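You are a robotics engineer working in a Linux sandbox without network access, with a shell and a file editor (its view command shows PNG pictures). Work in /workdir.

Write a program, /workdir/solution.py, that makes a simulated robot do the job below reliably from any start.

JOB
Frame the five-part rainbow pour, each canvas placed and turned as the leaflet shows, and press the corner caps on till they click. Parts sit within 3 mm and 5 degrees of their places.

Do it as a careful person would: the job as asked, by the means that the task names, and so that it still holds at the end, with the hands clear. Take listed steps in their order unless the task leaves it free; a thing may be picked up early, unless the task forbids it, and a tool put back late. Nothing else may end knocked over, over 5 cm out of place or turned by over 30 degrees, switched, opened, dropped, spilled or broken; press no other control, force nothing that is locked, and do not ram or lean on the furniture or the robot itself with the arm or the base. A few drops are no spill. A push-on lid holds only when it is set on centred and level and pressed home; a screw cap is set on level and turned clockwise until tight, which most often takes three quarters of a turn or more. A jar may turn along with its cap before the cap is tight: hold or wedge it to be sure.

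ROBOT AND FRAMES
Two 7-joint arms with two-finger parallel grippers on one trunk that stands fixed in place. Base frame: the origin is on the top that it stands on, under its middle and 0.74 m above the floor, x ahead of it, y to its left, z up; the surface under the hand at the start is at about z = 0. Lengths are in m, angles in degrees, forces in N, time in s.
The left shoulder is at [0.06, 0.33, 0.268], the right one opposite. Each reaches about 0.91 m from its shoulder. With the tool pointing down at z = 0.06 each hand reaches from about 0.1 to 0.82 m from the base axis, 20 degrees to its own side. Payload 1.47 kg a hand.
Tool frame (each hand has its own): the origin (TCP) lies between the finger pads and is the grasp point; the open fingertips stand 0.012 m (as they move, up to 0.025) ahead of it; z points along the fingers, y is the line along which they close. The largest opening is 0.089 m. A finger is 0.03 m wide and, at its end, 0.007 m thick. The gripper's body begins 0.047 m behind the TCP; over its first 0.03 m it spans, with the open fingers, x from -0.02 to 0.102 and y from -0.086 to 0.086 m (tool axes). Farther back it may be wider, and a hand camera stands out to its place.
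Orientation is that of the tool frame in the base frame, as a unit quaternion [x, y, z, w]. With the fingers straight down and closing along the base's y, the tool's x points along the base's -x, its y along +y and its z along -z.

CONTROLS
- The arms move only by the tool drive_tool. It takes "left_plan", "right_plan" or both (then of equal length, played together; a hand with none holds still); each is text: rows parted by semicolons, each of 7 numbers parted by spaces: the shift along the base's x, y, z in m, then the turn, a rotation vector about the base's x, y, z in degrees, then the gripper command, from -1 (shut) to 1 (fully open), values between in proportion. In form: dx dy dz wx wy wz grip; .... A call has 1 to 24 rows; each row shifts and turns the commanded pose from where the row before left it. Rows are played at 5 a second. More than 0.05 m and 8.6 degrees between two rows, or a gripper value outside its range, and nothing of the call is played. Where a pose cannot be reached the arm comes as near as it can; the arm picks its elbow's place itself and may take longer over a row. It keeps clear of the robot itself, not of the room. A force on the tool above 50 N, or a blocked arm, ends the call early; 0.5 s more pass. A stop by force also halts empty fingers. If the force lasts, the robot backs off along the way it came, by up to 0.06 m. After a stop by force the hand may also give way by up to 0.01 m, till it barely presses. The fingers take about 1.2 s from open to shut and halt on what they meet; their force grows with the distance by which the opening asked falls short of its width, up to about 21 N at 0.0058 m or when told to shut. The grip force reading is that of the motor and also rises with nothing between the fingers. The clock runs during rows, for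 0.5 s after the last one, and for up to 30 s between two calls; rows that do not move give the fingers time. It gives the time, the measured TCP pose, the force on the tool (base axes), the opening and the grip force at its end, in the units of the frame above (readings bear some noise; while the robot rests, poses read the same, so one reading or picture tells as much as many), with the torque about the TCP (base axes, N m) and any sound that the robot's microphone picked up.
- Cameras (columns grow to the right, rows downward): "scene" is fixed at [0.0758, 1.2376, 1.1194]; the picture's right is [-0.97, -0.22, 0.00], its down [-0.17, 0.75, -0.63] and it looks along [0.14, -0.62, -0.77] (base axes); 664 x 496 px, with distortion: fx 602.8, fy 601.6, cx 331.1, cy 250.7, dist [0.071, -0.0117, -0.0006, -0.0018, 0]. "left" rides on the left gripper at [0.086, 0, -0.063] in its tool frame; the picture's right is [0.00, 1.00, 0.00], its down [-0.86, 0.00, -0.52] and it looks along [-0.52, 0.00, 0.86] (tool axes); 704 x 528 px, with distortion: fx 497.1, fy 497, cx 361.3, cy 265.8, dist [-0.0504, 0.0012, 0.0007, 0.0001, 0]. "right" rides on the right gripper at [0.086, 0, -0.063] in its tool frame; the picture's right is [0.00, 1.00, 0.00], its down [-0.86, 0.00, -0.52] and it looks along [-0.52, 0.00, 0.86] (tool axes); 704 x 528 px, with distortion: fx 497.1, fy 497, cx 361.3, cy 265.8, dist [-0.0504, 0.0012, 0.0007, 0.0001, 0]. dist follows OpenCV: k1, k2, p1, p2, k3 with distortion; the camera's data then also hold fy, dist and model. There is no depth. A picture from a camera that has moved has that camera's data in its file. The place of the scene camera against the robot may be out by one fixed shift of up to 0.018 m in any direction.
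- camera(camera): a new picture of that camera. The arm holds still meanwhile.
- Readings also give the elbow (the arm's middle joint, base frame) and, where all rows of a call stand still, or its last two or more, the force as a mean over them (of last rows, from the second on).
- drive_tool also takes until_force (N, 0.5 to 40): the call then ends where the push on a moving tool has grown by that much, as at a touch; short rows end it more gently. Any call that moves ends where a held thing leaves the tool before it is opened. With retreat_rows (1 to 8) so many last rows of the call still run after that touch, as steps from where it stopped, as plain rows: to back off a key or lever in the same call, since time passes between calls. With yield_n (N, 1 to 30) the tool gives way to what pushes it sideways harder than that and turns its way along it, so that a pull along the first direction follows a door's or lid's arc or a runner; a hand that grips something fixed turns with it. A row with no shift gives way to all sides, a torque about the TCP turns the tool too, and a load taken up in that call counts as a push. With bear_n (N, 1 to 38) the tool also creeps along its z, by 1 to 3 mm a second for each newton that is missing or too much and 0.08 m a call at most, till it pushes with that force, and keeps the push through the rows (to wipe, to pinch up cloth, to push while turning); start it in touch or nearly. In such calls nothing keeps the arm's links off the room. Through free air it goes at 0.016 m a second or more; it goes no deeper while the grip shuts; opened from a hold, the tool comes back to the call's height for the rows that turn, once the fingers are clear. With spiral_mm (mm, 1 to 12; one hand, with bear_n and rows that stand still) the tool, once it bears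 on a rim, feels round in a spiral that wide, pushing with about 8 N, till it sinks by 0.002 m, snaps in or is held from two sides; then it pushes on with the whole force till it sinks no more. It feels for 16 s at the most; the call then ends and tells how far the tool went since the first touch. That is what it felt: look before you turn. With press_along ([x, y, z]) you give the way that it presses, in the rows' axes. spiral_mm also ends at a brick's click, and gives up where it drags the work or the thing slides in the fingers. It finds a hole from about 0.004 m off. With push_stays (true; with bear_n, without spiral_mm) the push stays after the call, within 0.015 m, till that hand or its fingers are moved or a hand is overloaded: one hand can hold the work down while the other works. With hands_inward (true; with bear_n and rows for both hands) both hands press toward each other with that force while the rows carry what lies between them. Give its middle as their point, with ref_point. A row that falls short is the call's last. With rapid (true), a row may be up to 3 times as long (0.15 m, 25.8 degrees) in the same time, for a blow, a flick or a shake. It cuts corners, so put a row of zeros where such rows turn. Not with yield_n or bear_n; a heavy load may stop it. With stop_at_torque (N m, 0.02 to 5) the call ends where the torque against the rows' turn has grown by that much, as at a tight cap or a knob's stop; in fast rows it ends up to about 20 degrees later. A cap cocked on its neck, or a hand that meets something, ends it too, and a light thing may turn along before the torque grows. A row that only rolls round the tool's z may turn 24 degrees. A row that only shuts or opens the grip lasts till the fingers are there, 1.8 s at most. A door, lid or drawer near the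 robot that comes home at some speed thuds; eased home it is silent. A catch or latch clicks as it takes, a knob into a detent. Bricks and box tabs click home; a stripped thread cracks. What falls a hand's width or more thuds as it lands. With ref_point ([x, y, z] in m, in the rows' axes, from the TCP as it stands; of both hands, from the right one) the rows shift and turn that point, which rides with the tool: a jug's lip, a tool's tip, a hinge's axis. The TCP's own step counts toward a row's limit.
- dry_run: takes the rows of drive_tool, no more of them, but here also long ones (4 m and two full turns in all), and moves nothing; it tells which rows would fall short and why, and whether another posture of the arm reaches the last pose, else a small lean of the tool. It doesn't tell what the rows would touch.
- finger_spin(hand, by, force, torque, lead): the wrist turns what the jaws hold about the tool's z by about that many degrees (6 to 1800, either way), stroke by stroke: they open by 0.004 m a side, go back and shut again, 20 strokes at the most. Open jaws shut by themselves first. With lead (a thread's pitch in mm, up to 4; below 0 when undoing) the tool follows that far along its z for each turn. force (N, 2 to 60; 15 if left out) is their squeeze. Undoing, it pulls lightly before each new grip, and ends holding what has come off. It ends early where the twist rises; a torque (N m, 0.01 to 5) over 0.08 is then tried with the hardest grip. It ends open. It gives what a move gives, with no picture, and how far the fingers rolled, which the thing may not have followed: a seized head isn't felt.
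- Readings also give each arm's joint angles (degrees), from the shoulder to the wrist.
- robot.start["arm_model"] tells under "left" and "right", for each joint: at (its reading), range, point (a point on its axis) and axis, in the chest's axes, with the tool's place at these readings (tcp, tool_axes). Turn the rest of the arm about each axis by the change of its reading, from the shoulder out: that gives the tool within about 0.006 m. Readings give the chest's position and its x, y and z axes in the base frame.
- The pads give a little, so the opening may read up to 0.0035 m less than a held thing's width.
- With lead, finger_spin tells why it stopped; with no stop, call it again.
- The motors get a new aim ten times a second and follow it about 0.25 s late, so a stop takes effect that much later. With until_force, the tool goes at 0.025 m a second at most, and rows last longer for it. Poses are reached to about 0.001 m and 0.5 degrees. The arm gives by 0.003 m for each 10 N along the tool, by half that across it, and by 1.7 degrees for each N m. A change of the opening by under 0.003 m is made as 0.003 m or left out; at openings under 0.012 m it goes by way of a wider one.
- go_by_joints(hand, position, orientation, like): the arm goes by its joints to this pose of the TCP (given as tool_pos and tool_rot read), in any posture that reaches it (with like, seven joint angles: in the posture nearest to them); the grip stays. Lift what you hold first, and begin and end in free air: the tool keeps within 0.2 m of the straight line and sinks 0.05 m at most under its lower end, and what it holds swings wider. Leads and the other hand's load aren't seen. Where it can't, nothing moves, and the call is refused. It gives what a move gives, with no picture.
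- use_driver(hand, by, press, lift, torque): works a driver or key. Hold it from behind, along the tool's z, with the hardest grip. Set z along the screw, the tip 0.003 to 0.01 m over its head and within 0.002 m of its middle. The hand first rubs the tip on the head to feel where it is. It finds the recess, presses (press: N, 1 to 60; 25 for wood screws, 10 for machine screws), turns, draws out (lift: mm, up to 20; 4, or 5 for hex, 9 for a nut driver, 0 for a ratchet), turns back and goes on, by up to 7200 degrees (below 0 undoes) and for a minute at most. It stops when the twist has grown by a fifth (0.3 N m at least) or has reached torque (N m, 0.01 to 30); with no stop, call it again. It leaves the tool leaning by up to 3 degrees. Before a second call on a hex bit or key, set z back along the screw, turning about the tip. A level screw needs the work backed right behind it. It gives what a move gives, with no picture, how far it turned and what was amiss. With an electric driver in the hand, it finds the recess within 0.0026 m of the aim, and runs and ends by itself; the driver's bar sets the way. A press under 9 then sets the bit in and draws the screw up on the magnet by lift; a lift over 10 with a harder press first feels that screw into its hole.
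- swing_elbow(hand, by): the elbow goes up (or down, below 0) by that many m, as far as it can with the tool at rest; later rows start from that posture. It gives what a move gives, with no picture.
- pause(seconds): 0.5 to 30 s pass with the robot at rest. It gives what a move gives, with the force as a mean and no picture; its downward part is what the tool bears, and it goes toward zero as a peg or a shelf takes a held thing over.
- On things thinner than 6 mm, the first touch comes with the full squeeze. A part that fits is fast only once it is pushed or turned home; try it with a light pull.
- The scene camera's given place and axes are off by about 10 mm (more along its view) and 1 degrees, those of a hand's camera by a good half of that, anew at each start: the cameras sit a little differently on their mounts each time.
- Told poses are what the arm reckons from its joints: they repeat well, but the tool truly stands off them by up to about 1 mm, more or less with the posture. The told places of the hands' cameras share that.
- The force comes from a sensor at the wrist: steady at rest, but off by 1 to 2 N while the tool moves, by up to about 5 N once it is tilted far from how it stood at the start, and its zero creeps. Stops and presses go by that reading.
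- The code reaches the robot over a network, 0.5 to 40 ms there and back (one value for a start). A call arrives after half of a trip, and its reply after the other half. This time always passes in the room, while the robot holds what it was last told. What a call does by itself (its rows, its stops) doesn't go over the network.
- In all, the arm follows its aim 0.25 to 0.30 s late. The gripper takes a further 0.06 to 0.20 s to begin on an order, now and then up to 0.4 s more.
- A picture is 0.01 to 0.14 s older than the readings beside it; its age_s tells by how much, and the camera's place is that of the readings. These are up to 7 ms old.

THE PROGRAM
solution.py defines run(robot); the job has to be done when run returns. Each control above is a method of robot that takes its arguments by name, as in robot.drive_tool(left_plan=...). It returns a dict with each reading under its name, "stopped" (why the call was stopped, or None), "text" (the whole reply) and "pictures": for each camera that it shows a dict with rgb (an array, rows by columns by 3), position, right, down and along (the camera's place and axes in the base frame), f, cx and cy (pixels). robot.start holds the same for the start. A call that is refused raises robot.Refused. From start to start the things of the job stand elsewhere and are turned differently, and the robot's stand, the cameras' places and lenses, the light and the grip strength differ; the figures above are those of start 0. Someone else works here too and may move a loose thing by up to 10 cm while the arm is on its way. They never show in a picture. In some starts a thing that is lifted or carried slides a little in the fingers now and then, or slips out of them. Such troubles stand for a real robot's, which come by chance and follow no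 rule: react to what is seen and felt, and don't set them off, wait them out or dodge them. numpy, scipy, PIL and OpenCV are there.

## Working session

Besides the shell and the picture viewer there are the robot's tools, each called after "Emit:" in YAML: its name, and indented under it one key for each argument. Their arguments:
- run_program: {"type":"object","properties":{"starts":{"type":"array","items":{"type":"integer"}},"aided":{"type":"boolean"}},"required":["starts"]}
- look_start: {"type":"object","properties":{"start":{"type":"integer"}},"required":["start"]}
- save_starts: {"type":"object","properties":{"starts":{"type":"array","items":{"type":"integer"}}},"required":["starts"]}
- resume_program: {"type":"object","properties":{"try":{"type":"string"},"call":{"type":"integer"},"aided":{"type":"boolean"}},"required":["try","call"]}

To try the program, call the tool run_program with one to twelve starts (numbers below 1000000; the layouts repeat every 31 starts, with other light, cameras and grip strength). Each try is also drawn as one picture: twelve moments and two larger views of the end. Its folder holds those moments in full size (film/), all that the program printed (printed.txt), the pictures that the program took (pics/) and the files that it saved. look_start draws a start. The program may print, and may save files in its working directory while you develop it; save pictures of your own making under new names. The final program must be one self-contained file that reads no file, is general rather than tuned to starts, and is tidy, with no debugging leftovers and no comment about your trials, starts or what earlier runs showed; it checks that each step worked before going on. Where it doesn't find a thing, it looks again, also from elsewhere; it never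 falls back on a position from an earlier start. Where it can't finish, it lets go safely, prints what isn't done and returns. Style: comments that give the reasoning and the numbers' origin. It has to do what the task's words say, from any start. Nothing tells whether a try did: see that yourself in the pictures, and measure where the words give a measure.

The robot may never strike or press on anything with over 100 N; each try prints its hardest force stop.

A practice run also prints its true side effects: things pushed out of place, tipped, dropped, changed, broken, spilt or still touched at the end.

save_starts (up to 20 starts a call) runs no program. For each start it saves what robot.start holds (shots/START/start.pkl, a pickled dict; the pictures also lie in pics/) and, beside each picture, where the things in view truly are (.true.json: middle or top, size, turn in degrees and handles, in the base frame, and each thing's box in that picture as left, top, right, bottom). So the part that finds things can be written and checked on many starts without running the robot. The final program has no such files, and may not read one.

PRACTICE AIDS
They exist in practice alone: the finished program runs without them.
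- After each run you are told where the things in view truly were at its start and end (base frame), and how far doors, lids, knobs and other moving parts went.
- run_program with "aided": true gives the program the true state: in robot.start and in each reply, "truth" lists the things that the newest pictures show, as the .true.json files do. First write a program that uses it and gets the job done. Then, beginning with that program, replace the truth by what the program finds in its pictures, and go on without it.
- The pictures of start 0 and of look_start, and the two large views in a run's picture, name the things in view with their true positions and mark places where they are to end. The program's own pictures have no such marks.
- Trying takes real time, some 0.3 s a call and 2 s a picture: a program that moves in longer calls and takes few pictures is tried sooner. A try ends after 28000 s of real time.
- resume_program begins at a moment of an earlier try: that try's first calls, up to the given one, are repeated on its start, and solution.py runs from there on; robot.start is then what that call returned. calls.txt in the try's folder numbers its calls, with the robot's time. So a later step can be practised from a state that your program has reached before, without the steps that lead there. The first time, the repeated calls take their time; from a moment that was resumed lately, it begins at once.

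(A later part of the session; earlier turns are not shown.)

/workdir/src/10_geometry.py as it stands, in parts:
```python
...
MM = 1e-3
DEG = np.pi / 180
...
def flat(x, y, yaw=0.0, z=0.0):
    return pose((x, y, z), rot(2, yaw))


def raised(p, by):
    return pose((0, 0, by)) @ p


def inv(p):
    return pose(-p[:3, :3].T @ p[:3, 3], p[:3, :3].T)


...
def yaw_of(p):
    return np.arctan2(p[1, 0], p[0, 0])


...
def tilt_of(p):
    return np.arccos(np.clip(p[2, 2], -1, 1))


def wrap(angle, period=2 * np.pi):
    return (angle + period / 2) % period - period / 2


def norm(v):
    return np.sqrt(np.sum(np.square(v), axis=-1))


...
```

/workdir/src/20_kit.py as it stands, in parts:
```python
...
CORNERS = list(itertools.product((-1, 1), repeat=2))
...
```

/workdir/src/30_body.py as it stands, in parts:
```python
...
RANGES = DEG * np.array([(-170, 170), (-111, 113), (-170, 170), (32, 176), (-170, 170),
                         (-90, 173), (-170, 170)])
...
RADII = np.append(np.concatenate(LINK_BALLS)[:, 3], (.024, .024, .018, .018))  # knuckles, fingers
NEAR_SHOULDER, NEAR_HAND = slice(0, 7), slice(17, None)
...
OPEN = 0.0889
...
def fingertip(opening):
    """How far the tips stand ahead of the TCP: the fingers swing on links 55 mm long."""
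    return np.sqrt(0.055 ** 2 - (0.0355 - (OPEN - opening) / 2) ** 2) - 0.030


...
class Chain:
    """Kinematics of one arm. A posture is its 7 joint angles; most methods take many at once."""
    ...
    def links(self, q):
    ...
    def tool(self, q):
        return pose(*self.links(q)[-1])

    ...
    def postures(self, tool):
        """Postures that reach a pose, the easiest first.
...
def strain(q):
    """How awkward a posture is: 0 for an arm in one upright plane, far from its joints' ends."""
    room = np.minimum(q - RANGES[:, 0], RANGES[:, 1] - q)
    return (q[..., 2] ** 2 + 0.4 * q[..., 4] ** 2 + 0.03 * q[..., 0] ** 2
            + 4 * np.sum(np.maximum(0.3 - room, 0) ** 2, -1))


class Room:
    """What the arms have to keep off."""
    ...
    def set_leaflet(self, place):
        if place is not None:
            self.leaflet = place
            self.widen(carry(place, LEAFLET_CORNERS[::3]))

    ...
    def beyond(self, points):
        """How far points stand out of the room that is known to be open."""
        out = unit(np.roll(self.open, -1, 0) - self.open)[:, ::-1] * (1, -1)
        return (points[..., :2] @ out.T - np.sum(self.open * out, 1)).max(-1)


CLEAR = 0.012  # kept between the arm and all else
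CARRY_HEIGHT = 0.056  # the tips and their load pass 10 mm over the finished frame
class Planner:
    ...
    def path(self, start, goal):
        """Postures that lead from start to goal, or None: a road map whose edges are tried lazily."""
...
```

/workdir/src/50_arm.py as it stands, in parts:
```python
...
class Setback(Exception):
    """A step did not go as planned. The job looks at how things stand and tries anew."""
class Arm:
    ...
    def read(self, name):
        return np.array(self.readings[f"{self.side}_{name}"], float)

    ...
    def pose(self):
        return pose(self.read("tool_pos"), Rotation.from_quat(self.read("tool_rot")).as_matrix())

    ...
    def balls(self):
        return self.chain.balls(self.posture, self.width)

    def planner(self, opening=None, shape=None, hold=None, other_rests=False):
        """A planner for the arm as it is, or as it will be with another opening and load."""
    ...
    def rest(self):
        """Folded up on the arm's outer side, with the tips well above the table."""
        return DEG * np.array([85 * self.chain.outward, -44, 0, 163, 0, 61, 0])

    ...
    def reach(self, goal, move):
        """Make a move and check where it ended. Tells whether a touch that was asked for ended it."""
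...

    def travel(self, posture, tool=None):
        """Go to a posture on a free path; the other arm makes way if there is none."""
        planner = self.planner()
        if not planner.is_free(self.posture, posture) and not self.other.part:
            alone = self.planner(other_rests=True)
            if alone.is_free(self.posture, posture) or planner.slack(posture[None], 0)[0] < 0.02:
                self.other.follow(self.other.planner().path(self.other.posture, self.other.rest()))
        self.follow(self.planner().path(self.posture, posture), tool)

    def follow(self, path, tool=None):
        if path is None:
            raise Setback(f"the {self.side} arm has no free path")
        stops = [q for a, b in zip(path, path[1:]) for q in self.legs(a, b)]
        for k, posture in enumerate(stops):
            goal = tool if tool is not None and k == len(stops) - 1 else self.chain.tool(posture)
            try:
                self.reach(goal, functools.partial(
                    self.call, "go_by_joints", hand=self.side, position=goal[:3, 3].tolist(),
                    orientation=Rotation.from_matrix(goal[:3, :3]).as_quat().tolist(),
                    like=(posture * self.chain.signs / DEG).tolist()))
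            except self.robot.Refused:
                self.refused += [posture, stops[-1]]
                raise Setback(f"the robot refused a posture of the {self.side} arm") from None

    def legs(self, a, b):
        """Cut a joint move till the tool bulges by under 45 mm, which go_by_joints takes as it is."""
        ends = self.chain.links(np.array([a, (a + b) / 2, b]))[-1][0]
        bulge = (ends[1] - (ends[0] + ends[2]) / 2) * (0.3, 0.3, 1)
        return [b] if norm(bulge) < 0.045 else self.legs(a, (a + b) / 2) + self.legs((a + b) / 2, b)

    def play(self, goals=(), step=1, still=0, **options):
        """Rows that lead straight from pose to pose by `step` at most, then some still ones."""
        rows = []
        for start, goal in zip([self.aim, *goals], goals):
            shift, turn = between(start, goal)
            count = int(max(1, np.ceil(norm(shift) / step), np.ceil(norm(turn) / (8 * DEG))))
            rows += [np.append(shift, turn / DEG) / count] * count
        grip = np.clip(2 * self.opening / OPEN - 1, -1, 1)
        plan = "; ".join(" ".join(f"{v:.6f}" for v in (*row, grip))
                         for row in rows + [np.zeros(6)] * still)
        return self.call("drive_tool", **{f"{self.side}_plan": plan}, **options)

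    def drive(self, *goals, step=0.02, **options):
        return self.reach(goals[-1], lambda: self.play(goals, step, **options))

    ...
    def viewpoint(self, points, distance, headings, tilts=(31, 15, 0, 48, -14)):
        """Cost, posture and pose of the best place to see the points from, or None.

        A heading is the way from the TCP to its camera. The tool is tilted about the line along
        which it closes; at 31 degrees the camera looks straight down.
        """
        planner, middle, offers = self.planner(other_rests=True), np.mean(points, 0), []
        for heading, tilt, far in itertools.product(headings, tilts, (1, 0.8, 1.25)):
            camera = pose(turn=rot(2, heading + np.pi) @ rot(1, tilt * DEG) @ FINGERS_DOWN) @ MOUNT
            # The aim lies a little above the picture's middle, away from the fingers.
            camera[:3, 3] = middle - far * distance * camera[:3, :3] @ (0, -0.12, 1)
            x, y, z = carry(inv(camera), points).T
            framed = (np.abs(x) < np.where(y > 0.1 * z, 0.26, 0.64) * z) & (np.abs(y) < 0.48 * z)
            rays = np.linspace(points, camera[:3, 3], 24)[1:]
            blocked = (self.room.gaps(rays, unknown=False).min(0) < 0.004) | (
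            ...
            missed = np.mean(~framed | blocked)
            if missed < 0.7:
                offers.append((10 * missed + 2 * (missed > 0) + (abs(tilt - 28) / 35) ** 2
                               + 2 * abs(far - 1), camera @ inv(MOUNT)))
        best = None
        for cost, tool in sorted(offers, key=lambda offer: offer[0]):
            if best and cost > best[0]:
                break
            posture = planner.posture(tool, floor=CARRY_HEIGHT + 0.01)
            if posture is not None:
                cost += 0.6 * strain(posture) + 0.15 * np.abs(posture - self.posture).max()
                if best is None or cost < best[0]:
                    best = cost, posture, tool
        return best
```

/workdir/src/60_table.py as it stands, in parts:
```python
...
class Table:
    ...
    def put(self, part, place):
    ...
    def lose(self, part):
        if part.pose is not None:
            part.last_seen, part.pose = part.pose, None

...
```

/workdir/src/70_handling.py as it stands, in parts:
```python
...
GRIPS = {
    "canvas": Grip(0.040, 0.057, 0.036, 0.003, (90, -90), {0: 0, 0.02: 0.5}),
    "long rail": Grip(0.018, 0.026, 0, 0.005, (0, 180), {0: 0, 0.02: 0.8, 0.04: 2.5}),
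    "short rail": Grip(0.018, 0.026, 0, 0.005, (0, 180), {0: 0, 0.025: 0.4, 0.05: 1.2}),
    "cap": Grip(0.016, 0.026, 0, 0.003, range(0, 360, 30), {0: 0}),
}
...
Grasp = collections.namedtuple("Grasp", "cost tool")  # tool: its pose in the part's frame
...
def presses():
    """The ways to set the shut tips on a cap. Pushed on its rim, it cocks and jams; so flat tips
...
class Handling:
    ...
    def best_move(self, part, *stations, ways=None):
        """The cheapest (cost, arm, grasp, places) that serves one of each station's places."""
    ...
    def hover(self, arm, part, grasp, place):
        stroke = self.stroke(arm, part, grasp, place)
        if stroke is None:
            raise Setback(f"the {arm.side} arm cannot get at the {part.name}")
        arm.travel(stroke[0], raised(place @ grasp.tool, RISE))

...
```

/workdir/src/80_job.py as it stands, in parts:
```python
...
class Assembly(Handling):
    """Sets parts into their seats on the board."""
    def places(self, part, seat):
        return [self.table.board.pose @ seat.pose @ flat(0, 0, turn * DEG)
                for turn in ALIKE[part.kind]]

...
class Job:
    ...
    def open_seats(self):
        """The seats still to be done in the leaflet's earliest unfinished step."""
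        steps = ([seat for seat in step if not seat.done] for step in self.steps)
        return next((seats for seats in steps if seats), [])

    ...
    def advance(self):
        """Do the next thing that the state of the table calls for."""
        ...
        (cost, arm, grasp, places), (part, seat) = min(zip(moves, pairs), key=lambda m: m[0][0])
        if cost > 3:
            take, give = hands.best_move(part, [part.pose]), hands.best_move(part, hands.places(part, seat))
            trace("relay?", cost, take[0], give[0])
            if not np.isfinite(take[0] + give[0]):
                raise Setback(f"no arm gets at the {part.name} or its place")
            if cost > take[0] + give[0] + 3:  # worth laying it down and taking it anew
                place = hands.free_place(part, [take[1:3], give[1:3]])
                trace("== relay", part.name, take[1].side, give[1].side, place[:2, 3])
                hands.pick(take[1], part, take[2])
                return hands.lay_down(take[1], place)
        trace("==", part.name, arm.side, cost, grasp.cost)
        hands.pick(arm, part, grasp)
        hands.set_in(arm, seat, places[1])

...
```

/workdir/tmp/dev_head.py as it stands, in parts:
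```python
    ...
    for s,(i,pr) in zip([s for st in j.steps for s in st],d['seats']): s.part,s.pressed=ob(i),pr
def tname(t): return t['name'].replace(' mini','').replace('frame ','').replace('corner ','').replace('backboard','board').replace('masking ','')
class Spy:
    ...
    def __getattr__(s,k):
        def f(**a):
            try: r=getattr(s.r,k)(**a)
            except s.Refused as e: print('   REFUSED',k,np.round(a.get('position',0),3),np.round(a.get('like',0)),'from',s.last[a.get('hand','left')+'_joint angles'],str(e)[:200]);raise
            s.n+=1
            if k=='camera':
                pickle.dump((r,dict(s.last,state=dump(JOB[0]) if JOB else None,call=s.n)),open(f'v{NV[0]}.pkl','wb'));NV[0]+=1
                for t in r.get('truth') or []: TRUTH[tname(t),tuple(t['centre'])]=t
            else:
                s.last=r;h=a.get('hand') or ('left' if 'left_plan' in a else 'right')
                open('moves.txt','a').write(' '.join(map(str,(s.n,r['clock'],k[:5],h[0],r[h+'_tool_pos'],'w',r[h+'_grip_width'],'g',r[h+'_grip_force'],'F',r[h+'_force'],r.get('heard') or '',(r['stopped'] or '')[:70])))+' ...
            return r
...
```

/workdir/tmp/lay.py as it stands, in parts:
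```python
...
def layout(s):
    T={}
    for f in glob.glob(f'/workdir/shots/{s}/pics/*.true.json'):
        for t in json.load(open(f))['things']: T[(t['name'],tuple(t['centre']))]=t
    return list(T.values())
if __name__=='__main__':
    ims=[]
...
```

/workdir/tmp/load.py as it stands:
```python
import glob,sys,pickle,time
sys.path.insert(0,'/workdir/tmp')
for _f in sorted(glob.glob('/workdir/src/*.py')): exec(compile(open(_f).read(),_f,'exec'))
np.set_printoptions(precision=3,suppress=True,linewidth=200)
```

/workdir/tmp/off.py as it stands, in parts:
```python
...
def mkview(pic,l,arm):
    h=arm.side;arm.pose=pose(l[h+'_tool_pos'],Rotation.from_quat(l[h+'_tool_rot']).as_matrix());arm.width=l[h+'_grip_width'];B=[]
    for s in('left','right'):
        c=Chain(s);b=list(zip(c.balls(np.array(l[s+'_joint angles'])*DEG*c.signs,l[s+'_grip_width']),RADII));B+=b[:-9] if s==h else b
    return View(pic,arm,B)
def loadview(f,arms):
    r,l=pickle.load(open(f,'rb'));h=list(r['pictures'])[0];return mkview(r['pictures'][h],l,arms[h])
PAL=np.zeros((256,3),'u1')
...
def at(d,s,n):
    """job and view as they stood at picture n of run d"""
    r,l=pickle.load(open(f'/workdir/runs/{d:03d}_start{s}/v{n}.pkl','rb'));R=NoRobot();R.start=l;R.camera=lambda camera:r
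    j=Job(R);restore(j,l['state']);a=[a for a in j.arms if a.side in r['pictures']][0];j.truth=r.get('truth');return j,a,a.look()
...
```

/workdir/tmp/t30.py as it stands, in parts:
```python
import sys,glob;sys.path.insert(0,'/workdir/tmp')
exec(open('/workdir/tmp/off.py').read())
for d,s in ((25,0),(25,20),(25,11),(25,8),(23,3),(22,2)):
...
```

View /workdir/tmp/lay.png

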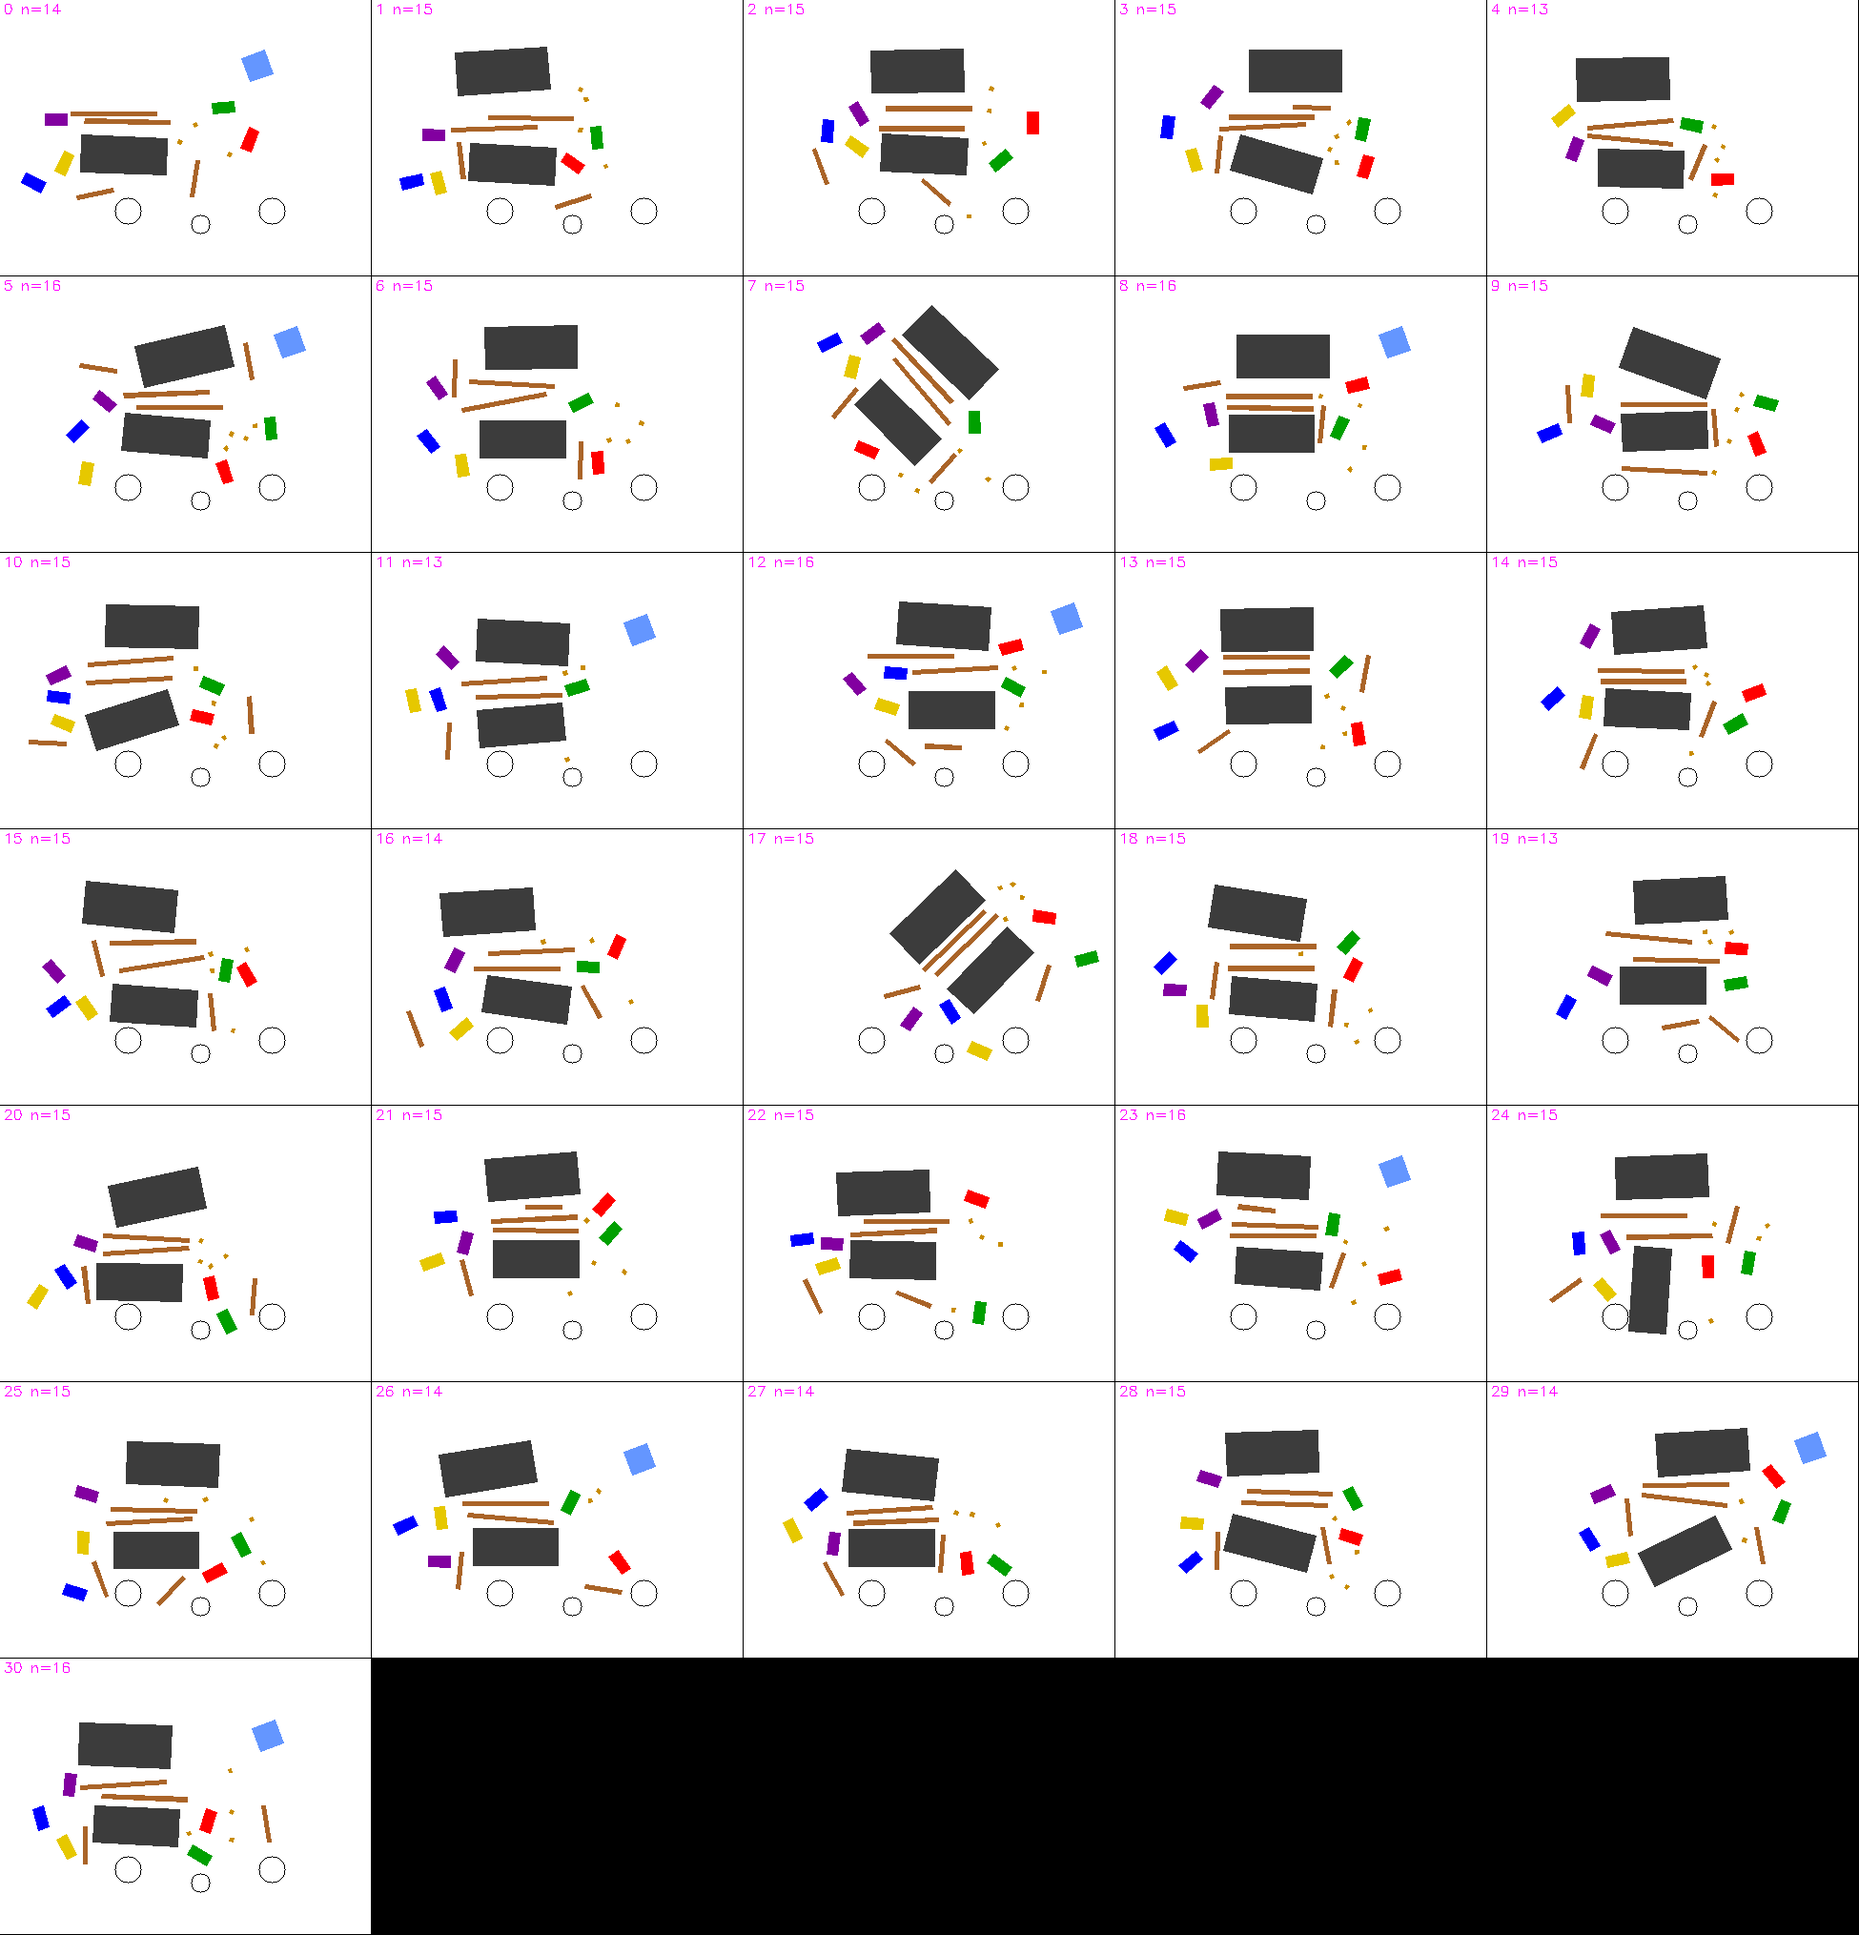

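```bash
cd /workdir && cat > tmp/t31.py <<'E'
import sys,glob,re;sys.path.insert(0,'/workdir/tmp')
exec(open('/workdir/tmp/off.py').read())
room=Room()
def gaps(c,q,w):
    b=c.balls(q,w);own=norm(b[:,NEAR_HAND,None]-b[:,None,:11])-RADII[NEAR_HAND,None]-RADII[:11]
    post=room.gaps(b[:,3:],unknown=False)-RADII[3:];post[:,:4]=1
    i=np.unravel_index(own.argmin(),own.shape);k=np.unravel_index(post.argmin(),post.shape)
    return own.min()/MM,(int(i[0]),int(i[1]+17),int(i[2])),post.min()/MM,(int(k[0]),int(k[1]+3)),b[k[0],k[1]+3]
if __name__=='__main__':
  seen=set()
  for f in sorted(glob.glob('/workdir/runs/0*/log.txt')):
    for l in open(f):
        if 'REFUSED go_by' in l and l not in seen and 'from' in l:
            seen.add(l);g=[np.array(x.replace(',',' ').split(),float) for x in re.findall(r'\[([^\]]*)\]',l)]
            c=min((Chain(s) for s in('left','right')),key=lambda c:norm(c.tool(g[1]*DEG*c.signs)[:3,3]-g[0]))
            a,b=g[2]*DEG*c.signs,g[1]*DEG*c.signs;q=np.linspace(a,b,21)
            print(f[14:25],c.outward,'own %.0f %s post %.0f %s %s'%gaps(c,q,OPEN if g[0][2]>.25 else .045),'tilt %.0f'%(180-tilt_of(c.tool(b))/DEG),'elbow',c.links(b)[2][0])
  R=[]
  for f in glob.glob('/workdir/runs/025*/v*.pkl'):
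    r,l=pickle.load(open(f,'rb'));h=list(r['pictures'])[0];c=Chain(h);R.append(gaps(c,(np.array(l[h+'_joint angles'])*DEG*c.signs)[None],l[h+'_grip_width'])+(l[h+'_joint angles'],))
  print('accepted')
  for r in sorted(R,key=lambda r:r[0])[:8]+sorted(R,key=lambda r:r[2])[:8]: print('own %.0f %s post %.0f %s %s %s'%r)
E
python3 tmp/t31.py
```

```text
018_start2/ 1 own 118 (11, 32, 3) post 78 (20, 17) [-0.08  0.13  0.64] tilt 15 elbow [-0.14  0.12  0.33]
019_start2/ 1 own 222 (0, 17, 9) post 160 (20, 18) [0.02 0.26 0.74] tilt 31 elbow [-0.18  0.3   0.44]
019_start2/ 1 own 159 (0, 32, 1) post 29 (0, 9) [-0.05  0.1   0.42] tilt 39 elbow [-0.12  0.1   0.34]
019_start2/ -1 own 67 (20, 30, 1) post 20 (14, 9) [-0.05 -0.09  0.41] tilt 14 elbow [-0.09 -0.09  0.36]
019_start2/ 1 own 115 (20, 31, 10) post 22 (9, 11) [0.08 0.04 0.36] tilt 48 elbow [0.16 0.05 0.21]
019_start2/ -1 own 22 (20, 25, 1) post 73 (5, 11) [ 0.09 -0.1   0.47] tilt 31 elbow [ 0.26 -0.11  0.28]
023_start2/ -1 own 118 (20, 32, 2) post 55 (13, 28) [ 0.12 -0.15  0.86] tilt 31 elbow [-0.22 -0.22  0.27]
023_start2/ 1 own 22 (20, 31, 1) post 61 (20, 11) [0.04 0.12 0.49] tilt 31 elbow [0.1  0.14 0.49]
023_start2/ -1 own 18 (20, 30, 1) post 77 (20, 32) [ 0.05 -0.42  0.29] tilt 31 elbow [-0.13 -0.16  0.43]
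023_start2/ 1 own 115 (20, 31, 10) post 22 (9, 11) [0.08 0.04 0.36] tilt 48 elbow [0.16 0.05 0.21]
023_start2/ 1 own 125 (20, 32, 1) post 32 (17, 18) [-0.06  0.09  0.65] tilt 31 elbow [-0.2   0.18  0.28]
023_start2/ -1 own 22 (20, 25, 1) post 70 (5, 11) [ 0.09 -0.1   0.47] tilt 31 elbow [ 0.26 -0.11  0.28]
023_start2/ -1 own 15 (20, 30, 1) post 36 (20, 9) [-0.07 -0.1   0.4 ] tilt 31 elbow [-0.07 -0.1   0.4 ]
023_start2/ -1 own 33 (20, 25, 1) post 96 (3, 11) [ 0.1  -0.13  0.49] tilt 37 elbow [ 0.3  -0.15  0.28]
023_start2/ 1 own 21 (20, 32, 1) post 75 (20, 32) [0.11 0.4  0.28] tilt 32 elbow [-0.08  0.19  0.49]
025_start0/ 1 own 111 (20, 31, 10) post 15 (20, 30) [-0.    0.07  0.48] tilt 31 elbow [-0.09  0.07  0.28]
025_start0/ -1 own 149 (20, 32, 10) post 8 (7, 11) [ 0.05 -0.06  0.4 ] tilt 31 elbow [ 0.16 -0.05  0.29]
025_start11 1 own 81 (2, 32, 2) post 25 (9, 9) [-0.06  0.1   0.41] tilt 15 elbow [-0.09  0.09  0.36]
025_start11 1 own 111 (0, 31, 5) post 25 (14, 30) [0.05 0.05 0.56] tilt 19 elbow [0.01 0.44 0.54]
025_start11 -1 own 36 (20, 32, 5) post 122 (20, 7) [-0.06 -0.5   0.25] tilt 14 elbow [-0.12 -0.57  0.29]
025_start20 1 own 38 (20, 28, 0) post 35 (20, 28) [0.13 0.42 0.18] tilt 1 elbow [0.01 0.6  0.39]
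025_start8/ 1 own 41 (0, 28, 0) post 35 (0, 28) [0.17 0.34 0.17] tilt 50 elbow [-0.07  0.42  0.52]
025_start8/ 1 own 41 (0, 28, 0) post 35 (0, 28) [0.17 0.34 0.17] tilt 50 elbow [-0.02  0.35  0.55]
accepted
own 33 (0, 31, 1) post 145 (0, 31) [0.08 0.36 0.36] [74.1, -74.7, 7.8, 144.4, -18.6, 131.0, 125.2]
own 39 (0, 32, 2) post 84 (0, 32) [0.15 0.39 0.28] [-50.8, -53.1, -8.2, 151.9, 17.1, 101.1, -129.5]
own 42 (0, 28, 0) post 35 (0, 28) [0.17 0.34 0.17] [36.1, -47.5, -52.4, 168.5, 134.5, -54.8, 117.0]
own 60 (0, 32, 1) post 65 (0, 11) [ 0.06 -0.12  0.49] [-108.1, -53.2, 0.3, 137.1, -20.5, 140.9, 151.5]
own 67 (0, 20, 1) post 88 (0, 29) [0.21 0.38 0.14] [-28.4, -37.7, -4.0, 174.6, 20.7, 58.4, 43.4]
own 70 (0, 17, 2) post 112 (0, 26) [0.26 0.32 0.15] [-3.2, -32.5, -0.6, 174.8, -1.8, 49.8, -3.8]
own 72 (0, 20, 1) post 136 (0, 20) [0.18 0.26 0.35] [41.8, -47.3, -0.7, 174.5, 13.2, 41.9, -48.5]
own 73 (0, 17, 3) post 121 (0, 32) [0.24 0.38 0.08] [-25.8, -28.0, 6.8, 172.3, -2.0, 46.7, -20.1]
own 203 (0, 17, 5) post 18 (0, 18) [ 0.08 -0.    0.34] [60.1, 2.3, 16.2, 137.9, -15.4, 47.2, -47.6]
own 78 (0, 31, 6) post 22 (0, 11) [ 0.06 -0.06  0.41] [-104.7, -69.5, -5.0, 124.1, 6.5, 155.2, -160.3]
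own 180 (0, 32, 3) post 22 (0, 31) [0.05 0.03 0.45] [63.5, -36.3, 0.3, 118.6, 29.2, 109.9, -109.3]
own 176 (0, 32, 1) post 28 (0, 9) [-0.05  0.1   0.42] [-65.4, -68.4, -5.7, 127.9, -11.1, 106.0, 17.4]
own 173 (0, 31, 1) post 30 (0, 9) [-0.06 -0.1   0.42] [-64.4, -69.3, -7.1, 127.8, -12.6, 106.9, 17.2]
own 174 (0, 32, 1) post 30 (0, 9) [-0.06  0.1   0.42] [-64.4, -69.2, -7.1, 127.8, -12.5, 106.7, 17.0]
own 202 (0, 31, 1) post 31 (0, 9) [-0.06  0.1   0.42] [-62.1, -69.8, 2.5, 139.9, -12.4, 82.5, 28.2]
own 85 (0, 29, 1) post 31 (0, 21) [0.   0.1  0.47] [85.1, -52.1, 12.5, 158.4, -20.9, 79.5, 105.3]
```

```bash
cd /workdir && python3 - <<'E'
f='src/30_body.py';s=open(f).read()
a=s.index("CLEAR = 0.012")
s=s[:a]+'''# Room between the arm and all else. go_by_joints wants about as much as ROOMY round the robot's
# own parts; rows get by with less.
ROOMY, TIGHT = 0.036, 0.012
CARRY_HEIGHT = 0.056  # the tips and their load pass 10 mm over the finished frame


class Planner:
    """Postures and paths for one arm, with a given opening and load, while the other rests."""

    def __init__(self, chain, room, other_balls, opening, load=(), refused=()):
        self.chain, self.room, self.other, self.opening = chain, room, other_balls, opening
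        self.refused = refused
        tips = [(0.015 * i, j * (opening / 2 + 0.007), fingertip(opening)) for i, j in CORNERS]
        self.load = np.vstack([tips, np.reshape(load, (-1, 3))])
        self.radii = np.append(RADII, np.zeros(len(self.load)))

    def slacks(self, q, floor, clear):
        """The room to spare in each posture, by kind; below 0, something is too close.

        The kinds: mast and leaflet, its own shoulder, the other arm, walls, the links over the
        table, and the tips and their load over a given floor.
        """
        balls, radii = self.chain.balls(q, self.opening, self.load), self.radii
        moving, size = balls[:, 3:], radii[3:]  # the first link only turns on its column
        own = norm(balls[:, NEAR_HAND, None] - balls[:, None, NEAR_SHOULDER])
        squares = (np.sum(moving ** 2, 2)[..., None] + np.sum(self.other ** 2, 1)
                   - 2 * moving @ self.other.T)
        return np.stack([
            (self.room.gaps(moving[:, 2:]) - size[2:]).min(1) - clear,
            (own - radii[NEAR_HAND, None] - radii[NEAR_SHOULDER]).min((1, 2)) - clear,
            (np.sqrt(np.abs(squares)) - size[:, None] - RADII).min((1, 2)) - clear - TIGHT,
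            -(self.room.beyond(moving) + size).max(1),
            (moving[..., 2] - size)[:, :len(RADII) - 7].min(1) - min(floor + 0.04, CARRY_HEIGHT),
            balls[:, len(RADII):, 2].min(1) - floor], 1)

    def slack(self, q, floor, clear=TIGHT):
        return self.slacks(q, floor, clear).min(1)

    def posture(self, tool, floor=CARRY_HEIGHT, clear=TIGHT, near=None):
        """The easiest free posture for a pose, or the one next to a given posture; else None."""
        q = self.chain.postures(tool)
        for refused in self.refused:
            q = q[np.abs(q - refused).max(1) > 12 * DEG]
        if near is not None:
            far = np.abs(q - near).max(1)
            q = q[np.argsort(far)][:min(3, np.sum(far < 35 * DEG))]
        for batch in np.split(q, (6, 40)):
            if len(batch):
                free = batch[self.slack(batch, floor, clear) > 0]
                if len(free):
                    return free[np.argmin(self.cost(free))]
        return None

    def cost(self, q):
        return strain(q) - 90 * np.minimum(self.slacks(q, 0, ROOMY)[:, :3].min(1), 0)

    def stroke(self, tool, rise):
        """Posture and cost for coming straight down on a pose from so far above it, or None."""
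        low = self.posture(tool, floor=-4 * MM)
        high = None if low is None else self.posture(raised(tool, rise), near=low)
        if high is None:
            return None
        return high, self.cost(np.array([low, high])).max()

    def is_free(self, a, b, clear=ROOMY):
        """Whether the joints may run straight from a to b; between tight ends, no tighter."""
        steps = 2 + int(np.abs(b - a).max() / (2.5 * DEG))
        slacks = self.slacks(np.linspace(a, b, steps), CARRY_HEIGHT, clear)
        return (slacks > np.minimum(slacks[[0, -1]].min(0), 0) - 2 * MM).all()

    def path(self, start, goal):
        """Postures that lead from start to goal, or None: a road map whose edges are tried lazily."""
        if self.is_free(start, goal):
            return [start, goal]
        extra, draw = [], np.random.default_rng(0)
        for q, rise in itertools.product((start, goal), (0.03, 0.08, 0.16, 0.26)):
            higher = self.chain.postures(raised(self.chain.tool(q), rise))
            extra += list(higher[np.argsort(np.abs(higher - q).max(1))[:1]])
        nodes = np.array([start, goal] + [q for q in extra if self.slack(q[None], CARRY_HEIGHT) > 0])
        for scatter, clear in ((0.15, ROOMY), (0.4, ROOMY), (0.8, ROOMY), (0.15, TIGHT), (0.5, TIGHT)):
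            ends = nodes[draw.integers(len(nodes), size=(2, 250))]
            extra = ends[0] + draw.random((250, 1)) * (ends[1] - ends[0])
            extra[::4] = nodes[draw.integers(2, size=len(extra[::4]))]  # ways out of tight ends
            extra = np.clip(extra + draw.normal(0, scatter, extra.shape), *RANGES.T)
            nodes = np.vstack([nodes, extra[self.slack(extra, CARRY_HEIGHT, clear) > 0][:70]])
            place = self.chain.links(nodes)[-1][0]
            cost = 0.2 + norm(nodes[:, None] - nodes) + 3 * norm(place[:, None] - place)
            checked = set()
            for _ in range(200):
                length, before = dijkstra(cost, indices=0, return_predecessors=True)
                if not np.isfinite(length[1]):
                    break
                route = [1]
                while route[0]:
                    route.insert(0, before[route[0]])
                for edge in zip(route, route[1:]):
                    if edge not in checked and not self.is_free(*nodes[list(edge)], clear):
                        cost[edge] = np.inf
                        break
                    checked.add(edge)
                else:
                    return list(nodes[route])
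        return None
'''
open(f,'w').write(s)
f='src/50_arm.py';s=open(f).read()
a=s.index("    def travel(");b=s.index("    def play(")
s=s[:a]+'''    def travel(self, posture, tool=None):
        """Go to a posture on a free path. The other arm makes way first if it is in that path."""
        path = self.planner(other_rests=not self.other.part).path(self.posture, posture)
        if path and not all(map(self.planner().is_free, path, path[1:])):
            self.other.follow(self.other.planner().path(self.other.posture, self.other.rest()) or [])
            path = self.planner().path(self.posture, posture)
        try:
            if path is None:
                raise Setback(f"the {self.side} arm has no free path")
            self.follow(path, tool)
        except Setback as setback:
            if "left the tool" not in str(setback):
                self.refused.append(posture)
            raise

    def follow(self, path, tool=None):
        for a, b in zip(path, path[1:]):
            self.leg(a, b, tool if b is path[-1] else None)

    def leg(self, a, b, tool=None):
        """Run the joints straight from a to b.

        The move is halved till the tool bulges by under 45 mm, which go_by_joints takes as it is.
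        Where that call finds it too tight, rows do it bit by bit; they have a guard of their own.
        """
        goal = self.chain.tool(b) if tool is None else tool
        ends = self.chain.links(np.array([a, (a + b) / 2, b]))[-1][0]
        if norm((ends[1] - (ends[0] + ends[2]) / 2) * (0.3, 0.3, 1)) < 0.045:
            try:
                return self.reach(goal, functools.partial(
                    self.call, "go_by_joints", hand=self.side, position=goal[:3, 3].tolist(),
                    orientation=Rotation.from_matrix(goal[:3, :3]).as_quat().tolist(),
                    like=(b * self.chain.signs / DEG).tolist()))
            except self.robot.Refused:
                if np.abs(self.posture - a).max() > 25 * DEG:
                    raise Setback(f"the {self.side} arm has strayed from its path") from None
                if np.abs(b - a).max() < 12 * DEG:
                    return self.drive(goal)
        self.leg(a, (a + b) / 2)
        return self.leg((a + b) / 2, b, tool)

'''+s[b:]
s=s.replace("planner.posture(tool, floor=CARRY_HEIGHT + 0.01)","planner.posture(tool, CARRY_HEIGHT + 0.01, ROOMY + 0.01)")
s=s.replace("planner, middle, offers = self.planner(other_rests=True)","planner, middle, offers = self.planner(OPEN, other_rests=True)")
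open(f,'w').write(s)
E
cat > tmp/t32.py <<'E'
import sys,glob,re;sys.path.insert(0,'/workdir/tmp')
exec(open('/workdir/tmp/off.py').read())
j,a,v=at(25,20,41);p=j.table.parts[2];seat=j.steps[0][2]
t=time.time()
for st in ([[p.pose]],[j.hands.places(p,seat)],[[p.pose],j.hands.places(p,seat)]):
    c,a,g,pl=j.hands.best_move(p,*st)
    if a is None: print('none');continue
    q=j.hands.stroke(a,p,g,pl[0])[0];print(c,a.side,g.cost,q/DEG,a.planner(.057,other_rests=True).slacks(q[None],0,0)/MM,time.time()-t)
    for rests in (True,False):
        P=a.planner(.057,other_rests=rests).path(a.posture,q);print(rests,None if P is None else len(P),time.time()-t)
print(j.arms[1].posture/DEG,j.arms[1].pose[:3,3])
E
python3 tmp/t32.py
```

```text
4.835474915725274 left 3.0 [-162.17   42.06   66.45  113.04  -19.88   63.42   69.38] [[ 34.94 295.48  49.41 153.23  63.82  70.26]] 0.4103872776031494
True None 3.989602565765381
False None 7.551246881484985
1.7286252880366857 left 1.4 [-17.12 -40.31   3.92 170.69  -0.24  61.24 -13.16] [[111.    93.2  352.15 183.68  95.9   81.19]] 7.82701301574707
True 2 7.828193187713623
False 2 7.8291144371032715
4.875538137455616 left 3.0 [-162.17   42.06   66.45  113.04  -19.88   63.42   69.38] [[ 34.94 295.48  49.41 153.23  63.82  70.26]] 7.865285158157349
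True None 11.329607248306274
False None 14.83382248878479
[-83.2 -44.1  -1.7 163.1  -1.4  60.8   1.4] [ 0.08 -0.58  0.17]
```

```bash
cd /workdir && python3 - <<'E'
f='src/30_body.py';s=open(f).read()
s=s.replace("""        The kinds: mast and leaflet, its own shoulder, the other arm, walls, the links over the
        table, and the tips and their load over a given floor.
""","""        The kinds: mast and leaflet, its own shoulder, the other arm, walls, the far side behind
        the mast, the links over the table, and the tips and their load over a given floor.
""")
s=s.replace("""            -(self.room.beyond(moving) + size).max(1),
""","""            -(self.room.beyond(moving) + size).max(1),
            np.maximum(moving[..., 0] + 0.02, moving[..., 1] * self.chain.outward - 0.05).min(1),
""")
open(f,'w').write(s)
E
python3 tmp/t32.py; cat tmp/feas.py | head -40
```

```text
5.747397209632014 right 4.5 [137.12 -35.6   -3.61 174.69 -41.11  62.27 136.82] [[ 34.61  37.38 286.03 178.55  46.05  92.95  70.  ]] 0.48420000076293945
True 3 0.5399820804595947
False 3 0.5895392894744873
1.7286252880366857 left 1.4 [-17.12 -40.31   3.92 170.69  -0.24  61.24 -13.16] [[111.    93.2  352.15 183.68 201.94  95.9   81.19]] 0.8708224296569824
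True 2 0.8720433712005615
False 2 0.8730297088623047
6.387633266102782 right 3.0 [152.18  -1.96 -11.73 153.83 147.69 -44.01 142.82] [[ 39.76  89.21 253.52 142.86  42.7   63.82  70.26]] 0.9227402210235596
True 4 3.4589202404022217
False 3 5.825924873352051
[-83.2 -44.1  -1.7 163.1  -1.4  60.8   1.4] [ 0.08 -0.58  0.17]
exec(open('/workdir/tmp/load.py').read())
from lay import layout
CH={s:Chain(s) for s in('left','right')}
def park(s):
    c=CH[s];return c.postures(pose(c.shoulder*[1,1,0]+(0,.27*c.outward,.14),rot(2,-90*DEG*c.outward)@FINGERS_DOWN))[0]
def grasps(kind):
    yaws={'canvas':(90,-90),'cap':range(0,360,30)}.get(kind,(0,180));offs={'canvas':(0,.02,-.02),'cap':(0,),'short rail':(0,.025,-.025,.05,-.05),'long rail':(0,.03,-.03)}[kind]
    for y in yaws:
        for o in offs:
            for t in(0,15,-15):
                yield abs(o)*20+abs(t)/15,(y,o,t),pose(turn=rot(2,y*DEG))@pose((o,0,.004+.015*abs(np.sin(t*DEG))),rot(1,t*DEG)@FINGERS_DOWN)@pose((0,0,-.024))
def best(PL,kind,T):
    out={}
    for s in CH:
        P=PL[s,kind=='canvas'];b=None
        for c,n,g in sorted(grasps(kind),key=lambda x:x[0]):
            if b and c>b[0]-.3: break
            r=P.stroke(T@g,.06)
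            if r and(b is None or r[1]+c<b[0]): b=(round(float(r[1]+c),1),n[1:],int(r[0][4]/DEG))
        out[s[0]]=b
    return out
for s in range(31):
    room=Room();parts=[];room.leaflet=flat(.70,.34,-88*DEG)
    for t in layout(s):
        T=flat(*t['centre'][:2],t['yaw']*DEG);n=t['name'];room.spots.append(t['centre'][:2])
        if 'leaf' in n: room.leaflet=T
        elif 'backb' in n: B=flat(*t['centre'][:2],-90*DEG+wrap(t['yaw']*DEG+90*DEG,np.pi))
        elif 'tape' not in n: parts.append(('canvas' if 'canvas' in n else 'cap' if 'cap' in n else n.replace('frame ',''),T))
    PL={(h,c):Planner(CH[h],room,CH[o].balls(park(o),.05),.06 if c else .026) for h,o in(('left','right'),('right','left')) for c in(0,1)}
    o=[]
    for lab,kind,T in[('P',k,T) for k,T in parts]+[('S','canvas' if 'canvas' in x.name else x.name,B@x.pose) for st in leaflet_steps() for x in st]:
        b=best(PL,kind,T);m=min([v[0] for v in b.values() if v]+[99])
        if m>1.9: o.append(f"{lab} {kind} {T[0,3]:.2f},{T[1,3]:.2f} "+' '.join(f'{k}{v}' for k,v in b.items() if v))
    print(s,' | '.join(o))
```

```bash
cd /workdir && cat > tmp/dry.py <<'E'
import sys,glob,re;sys.path.insert(0,'/workdir/tmp')
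exec(open('/workdir/tmp/load.py').read())
from lay import layout
import time,pickle
def tname(t): return t['name'].replace(' mini','').replace('frame ','').replace('corner ','').replace('backboard','board').replace('masking ','')
LOG=[]
def trace(*a):
    if a[0]=='==' and a[3]>3.5: LOG.append('%s %s%.1f'%(a[1][:5],a[2][0],a[3]))
    if a[0]=='== relay': LOG.append('RELAY %s %s>%s'%(a[1][:5],a[2][0],a[3][0]))
class Fake:
    class Refused(Exception): pass
    def __init__(s,st): s.start=st;s.n=0
    def go_by_joints(s,hand,position,orientation,like):
        s.n+=1
        if abs(like[4])>100 and position[2]<.14 and LOG[-1:]!=['flip']: LOG.append('flip')
        return {hand+'_tool_pos':position,hand+'_tool_rot':orientation,hand+'_joint angles':like,'stopped':None}
def pick(h,arm,part,grasp):
    arm.readings[arm.side+'_grip_width']=arm.opening=GRIPS[part.kind].loose;h.hover(arm,part,grasp,part.pose);arm.part,arm.hold=part,inv(grasp.tool);h.table.lose(part)
def lay(h,arm,place):
    p=arm.part;h.hover(arm,p,Grasp(0,inv(arm.hold)),place);arm.part=None;h.table.put(p,place);return p
def set_in(h,arm,seat,place):
    p=lay(h,arm,place);seat.part=p;h.table.seated[p]=inv(h.table.board.pose)@place
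def press(h,seat):
    c,arm,way,_=h.best_move(seat.part,[seat.part.pose],ways=presses())
    if arm is None: raise Setback('no press')
    r=norm((seat.part.pose[:3,3]-arm.chain.shoulder)[:2])
    if c>2.5 or r>.62: LOG.append('press %s%.1f/%.1f r%.2f'%(arm.side[0],c,way.cost,r))
    h.hover(arm,seat.part,way,seat.part.pose);seat.pressed=True
Assembly.pick=pick;Assembly.lay_down=lay;Assembly.set_in=set_in;Assembly.press=press
def fh(j,arm):
    if arm.part: arm.part.pose=arm.part.last_seen;arm.part=None
Job.free_hand=fh
for s in map(int,sys.argv[1:]) if sys.argv[1:] else range(31):
    st=pickle.load(open(f'/workdir/shots/{s}/start.pkl','rb'));j=Job(Fake(st));j.surveyed=True;T=j.table;LOG.clear();t0=time.process_time();L=flat(.70,.34,-88*DEG);worst=0
    for t in layout(s):
        P=flat(*t['centre'][:2],t['yaw']*DEG);n=tname(t)
        if n=='leaflet': L=P
        else: T.put([p for p in [T.board,T.tape]+T.parts if p.name==n and p.pose is None][0],P)
    j.room.set_leaflet(L)
    if abs(wrap(yaw_of(inv(L)@T.board.pose)))>np.pi/2: T.put(T.board,T.board.pose@flat(0,0,np.pi))
    for k,p in enumerate([p for p in T.parts if p.pose is None]): T.put(p,flat(.4,-.35-.1*k))
    n=0
    while j.open_seats() and n<4:
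        t1=time.process_time()
        try: j.advance()
        except Setback as e: LOG.append('SETBACK '+str(e));n+=1
        worst=max(worst,time.process_time()-t1)
    print(s,'cpu%.0f/%.0f'%(time.process_time()-t0,worst),', '.join(LOG),flush=True)
E
(python3 tmp/dry.py $(seq 0 15) > tmp/d1.txt 2>&1 &) ; python3 tmp/dry.py $(seq 16 30) > tmp/d2.txt 2>&1; sleep 20; cat tmp/d1.txt tmp/d2.txt | cut -c1-260
```

```text
0 cpu5/1 
1 cpu11/2 flip, short l4.7, press l3.3/0.0 r0.20, flip
2 cpu10/3 cap r3.7, press r2.8/0.3 r0.64
3 cpu8/2 press l3.3/0.0 r0.20, flip
4 cpu15/3 RELAY short r>l, press l3.2/0.0 r0.14, flip
5 cpu9/2 RELAY short r>l, press l3.3/0.0 r0.18, flip
6 cpu10/2 yello l4.1, flip, press l3.2/0.0 r0.16, flip
7 cpu13/4 
8 cpu37/8 yello l3.9, flip, SETBACK the left arm has no free path, SETBACK the left arm has no free path, SETBACK the left arm has no free path, SETBACK the left arm has no free path
9 cpu26/6 SETBACK the left arm has no free path, SETBACK the left arm has no free path, SETBACK the left arm has no free path, SETBACK the left arm has no free path
10 cpu13/3 long  l4.0, press l3.2/0.0 r0.16, flip
11 cpu27/5 long  r4.1, SETBACK no arm gets at the cap or its place, SETBACK no arm gets at the cap or its place, SETBACK no arm gets at the cap or its place, SETBACK no arm gets at the cap or its place
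12 cpu9/2 short l4.0, flip
13 cpu10/2 long  l4.0, press l3.3/0.3 r0.20
14 cpu15/3 short l4.5, flip, cap l3.9, press l3.3/0.0 r0.19, flip
16 cpu16/4 yello l4.0, flip, press l3.2/0.0 r0.15, flip
17 cpu4/1 
18 cpu19/4 yello l4.0, flip, long  l4.1, cap l4.4, press l3.2/0.0 r0.14, flip
19 cpu8/2 press l3.3/0.0 r0.18, flip
20 cpu26/8 red c l3.5, flip, green r6.3, flip, SETBACK the right arm has no free path, green r6.5, flip, SETBACK the right arm has no free path, green r6.5, flip, SETBACK the right arm has no free path, green r6.7, flip, SETBACK the right arm has no free path
21 cpu8/3 press l3.3/0.0 r0.19, flip
22 cpu17/4 green r4.9, SETBACK the right arm has no free path, green r5.1, flip, cap l4.0, press l2.6/0.3 r0.21
23 cpu11/3 red c r5.4, flip, press l3.3/0.0 r0.16, flip
24 cpu24/7 SETBACK the left arm has no free path, SETBACK the left arm has no free path, red c l4.3, SETBACK the left arm has no free path, red c l4.3, flip, SETBACK no arm gets at the yellow canvas or its place
25 cpu15/4 short l4.1, press l3.2/0.0 r0.13, flip
26 cpu14/3 RELAY cap r>l, press l3.2/0.0 r0.18, flip
27 cpu12/2 long  l4.5, press l3.2/0.0 r0.16, flip
28 cpu10/3 
29 cpu12/2 yello l4.0, flip, press l4.2/3.9 r0.19
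30 cpu13/2 green l6.2, flip, long  l4.6, flip, press l3.3/0.0 r0.20, flip
```

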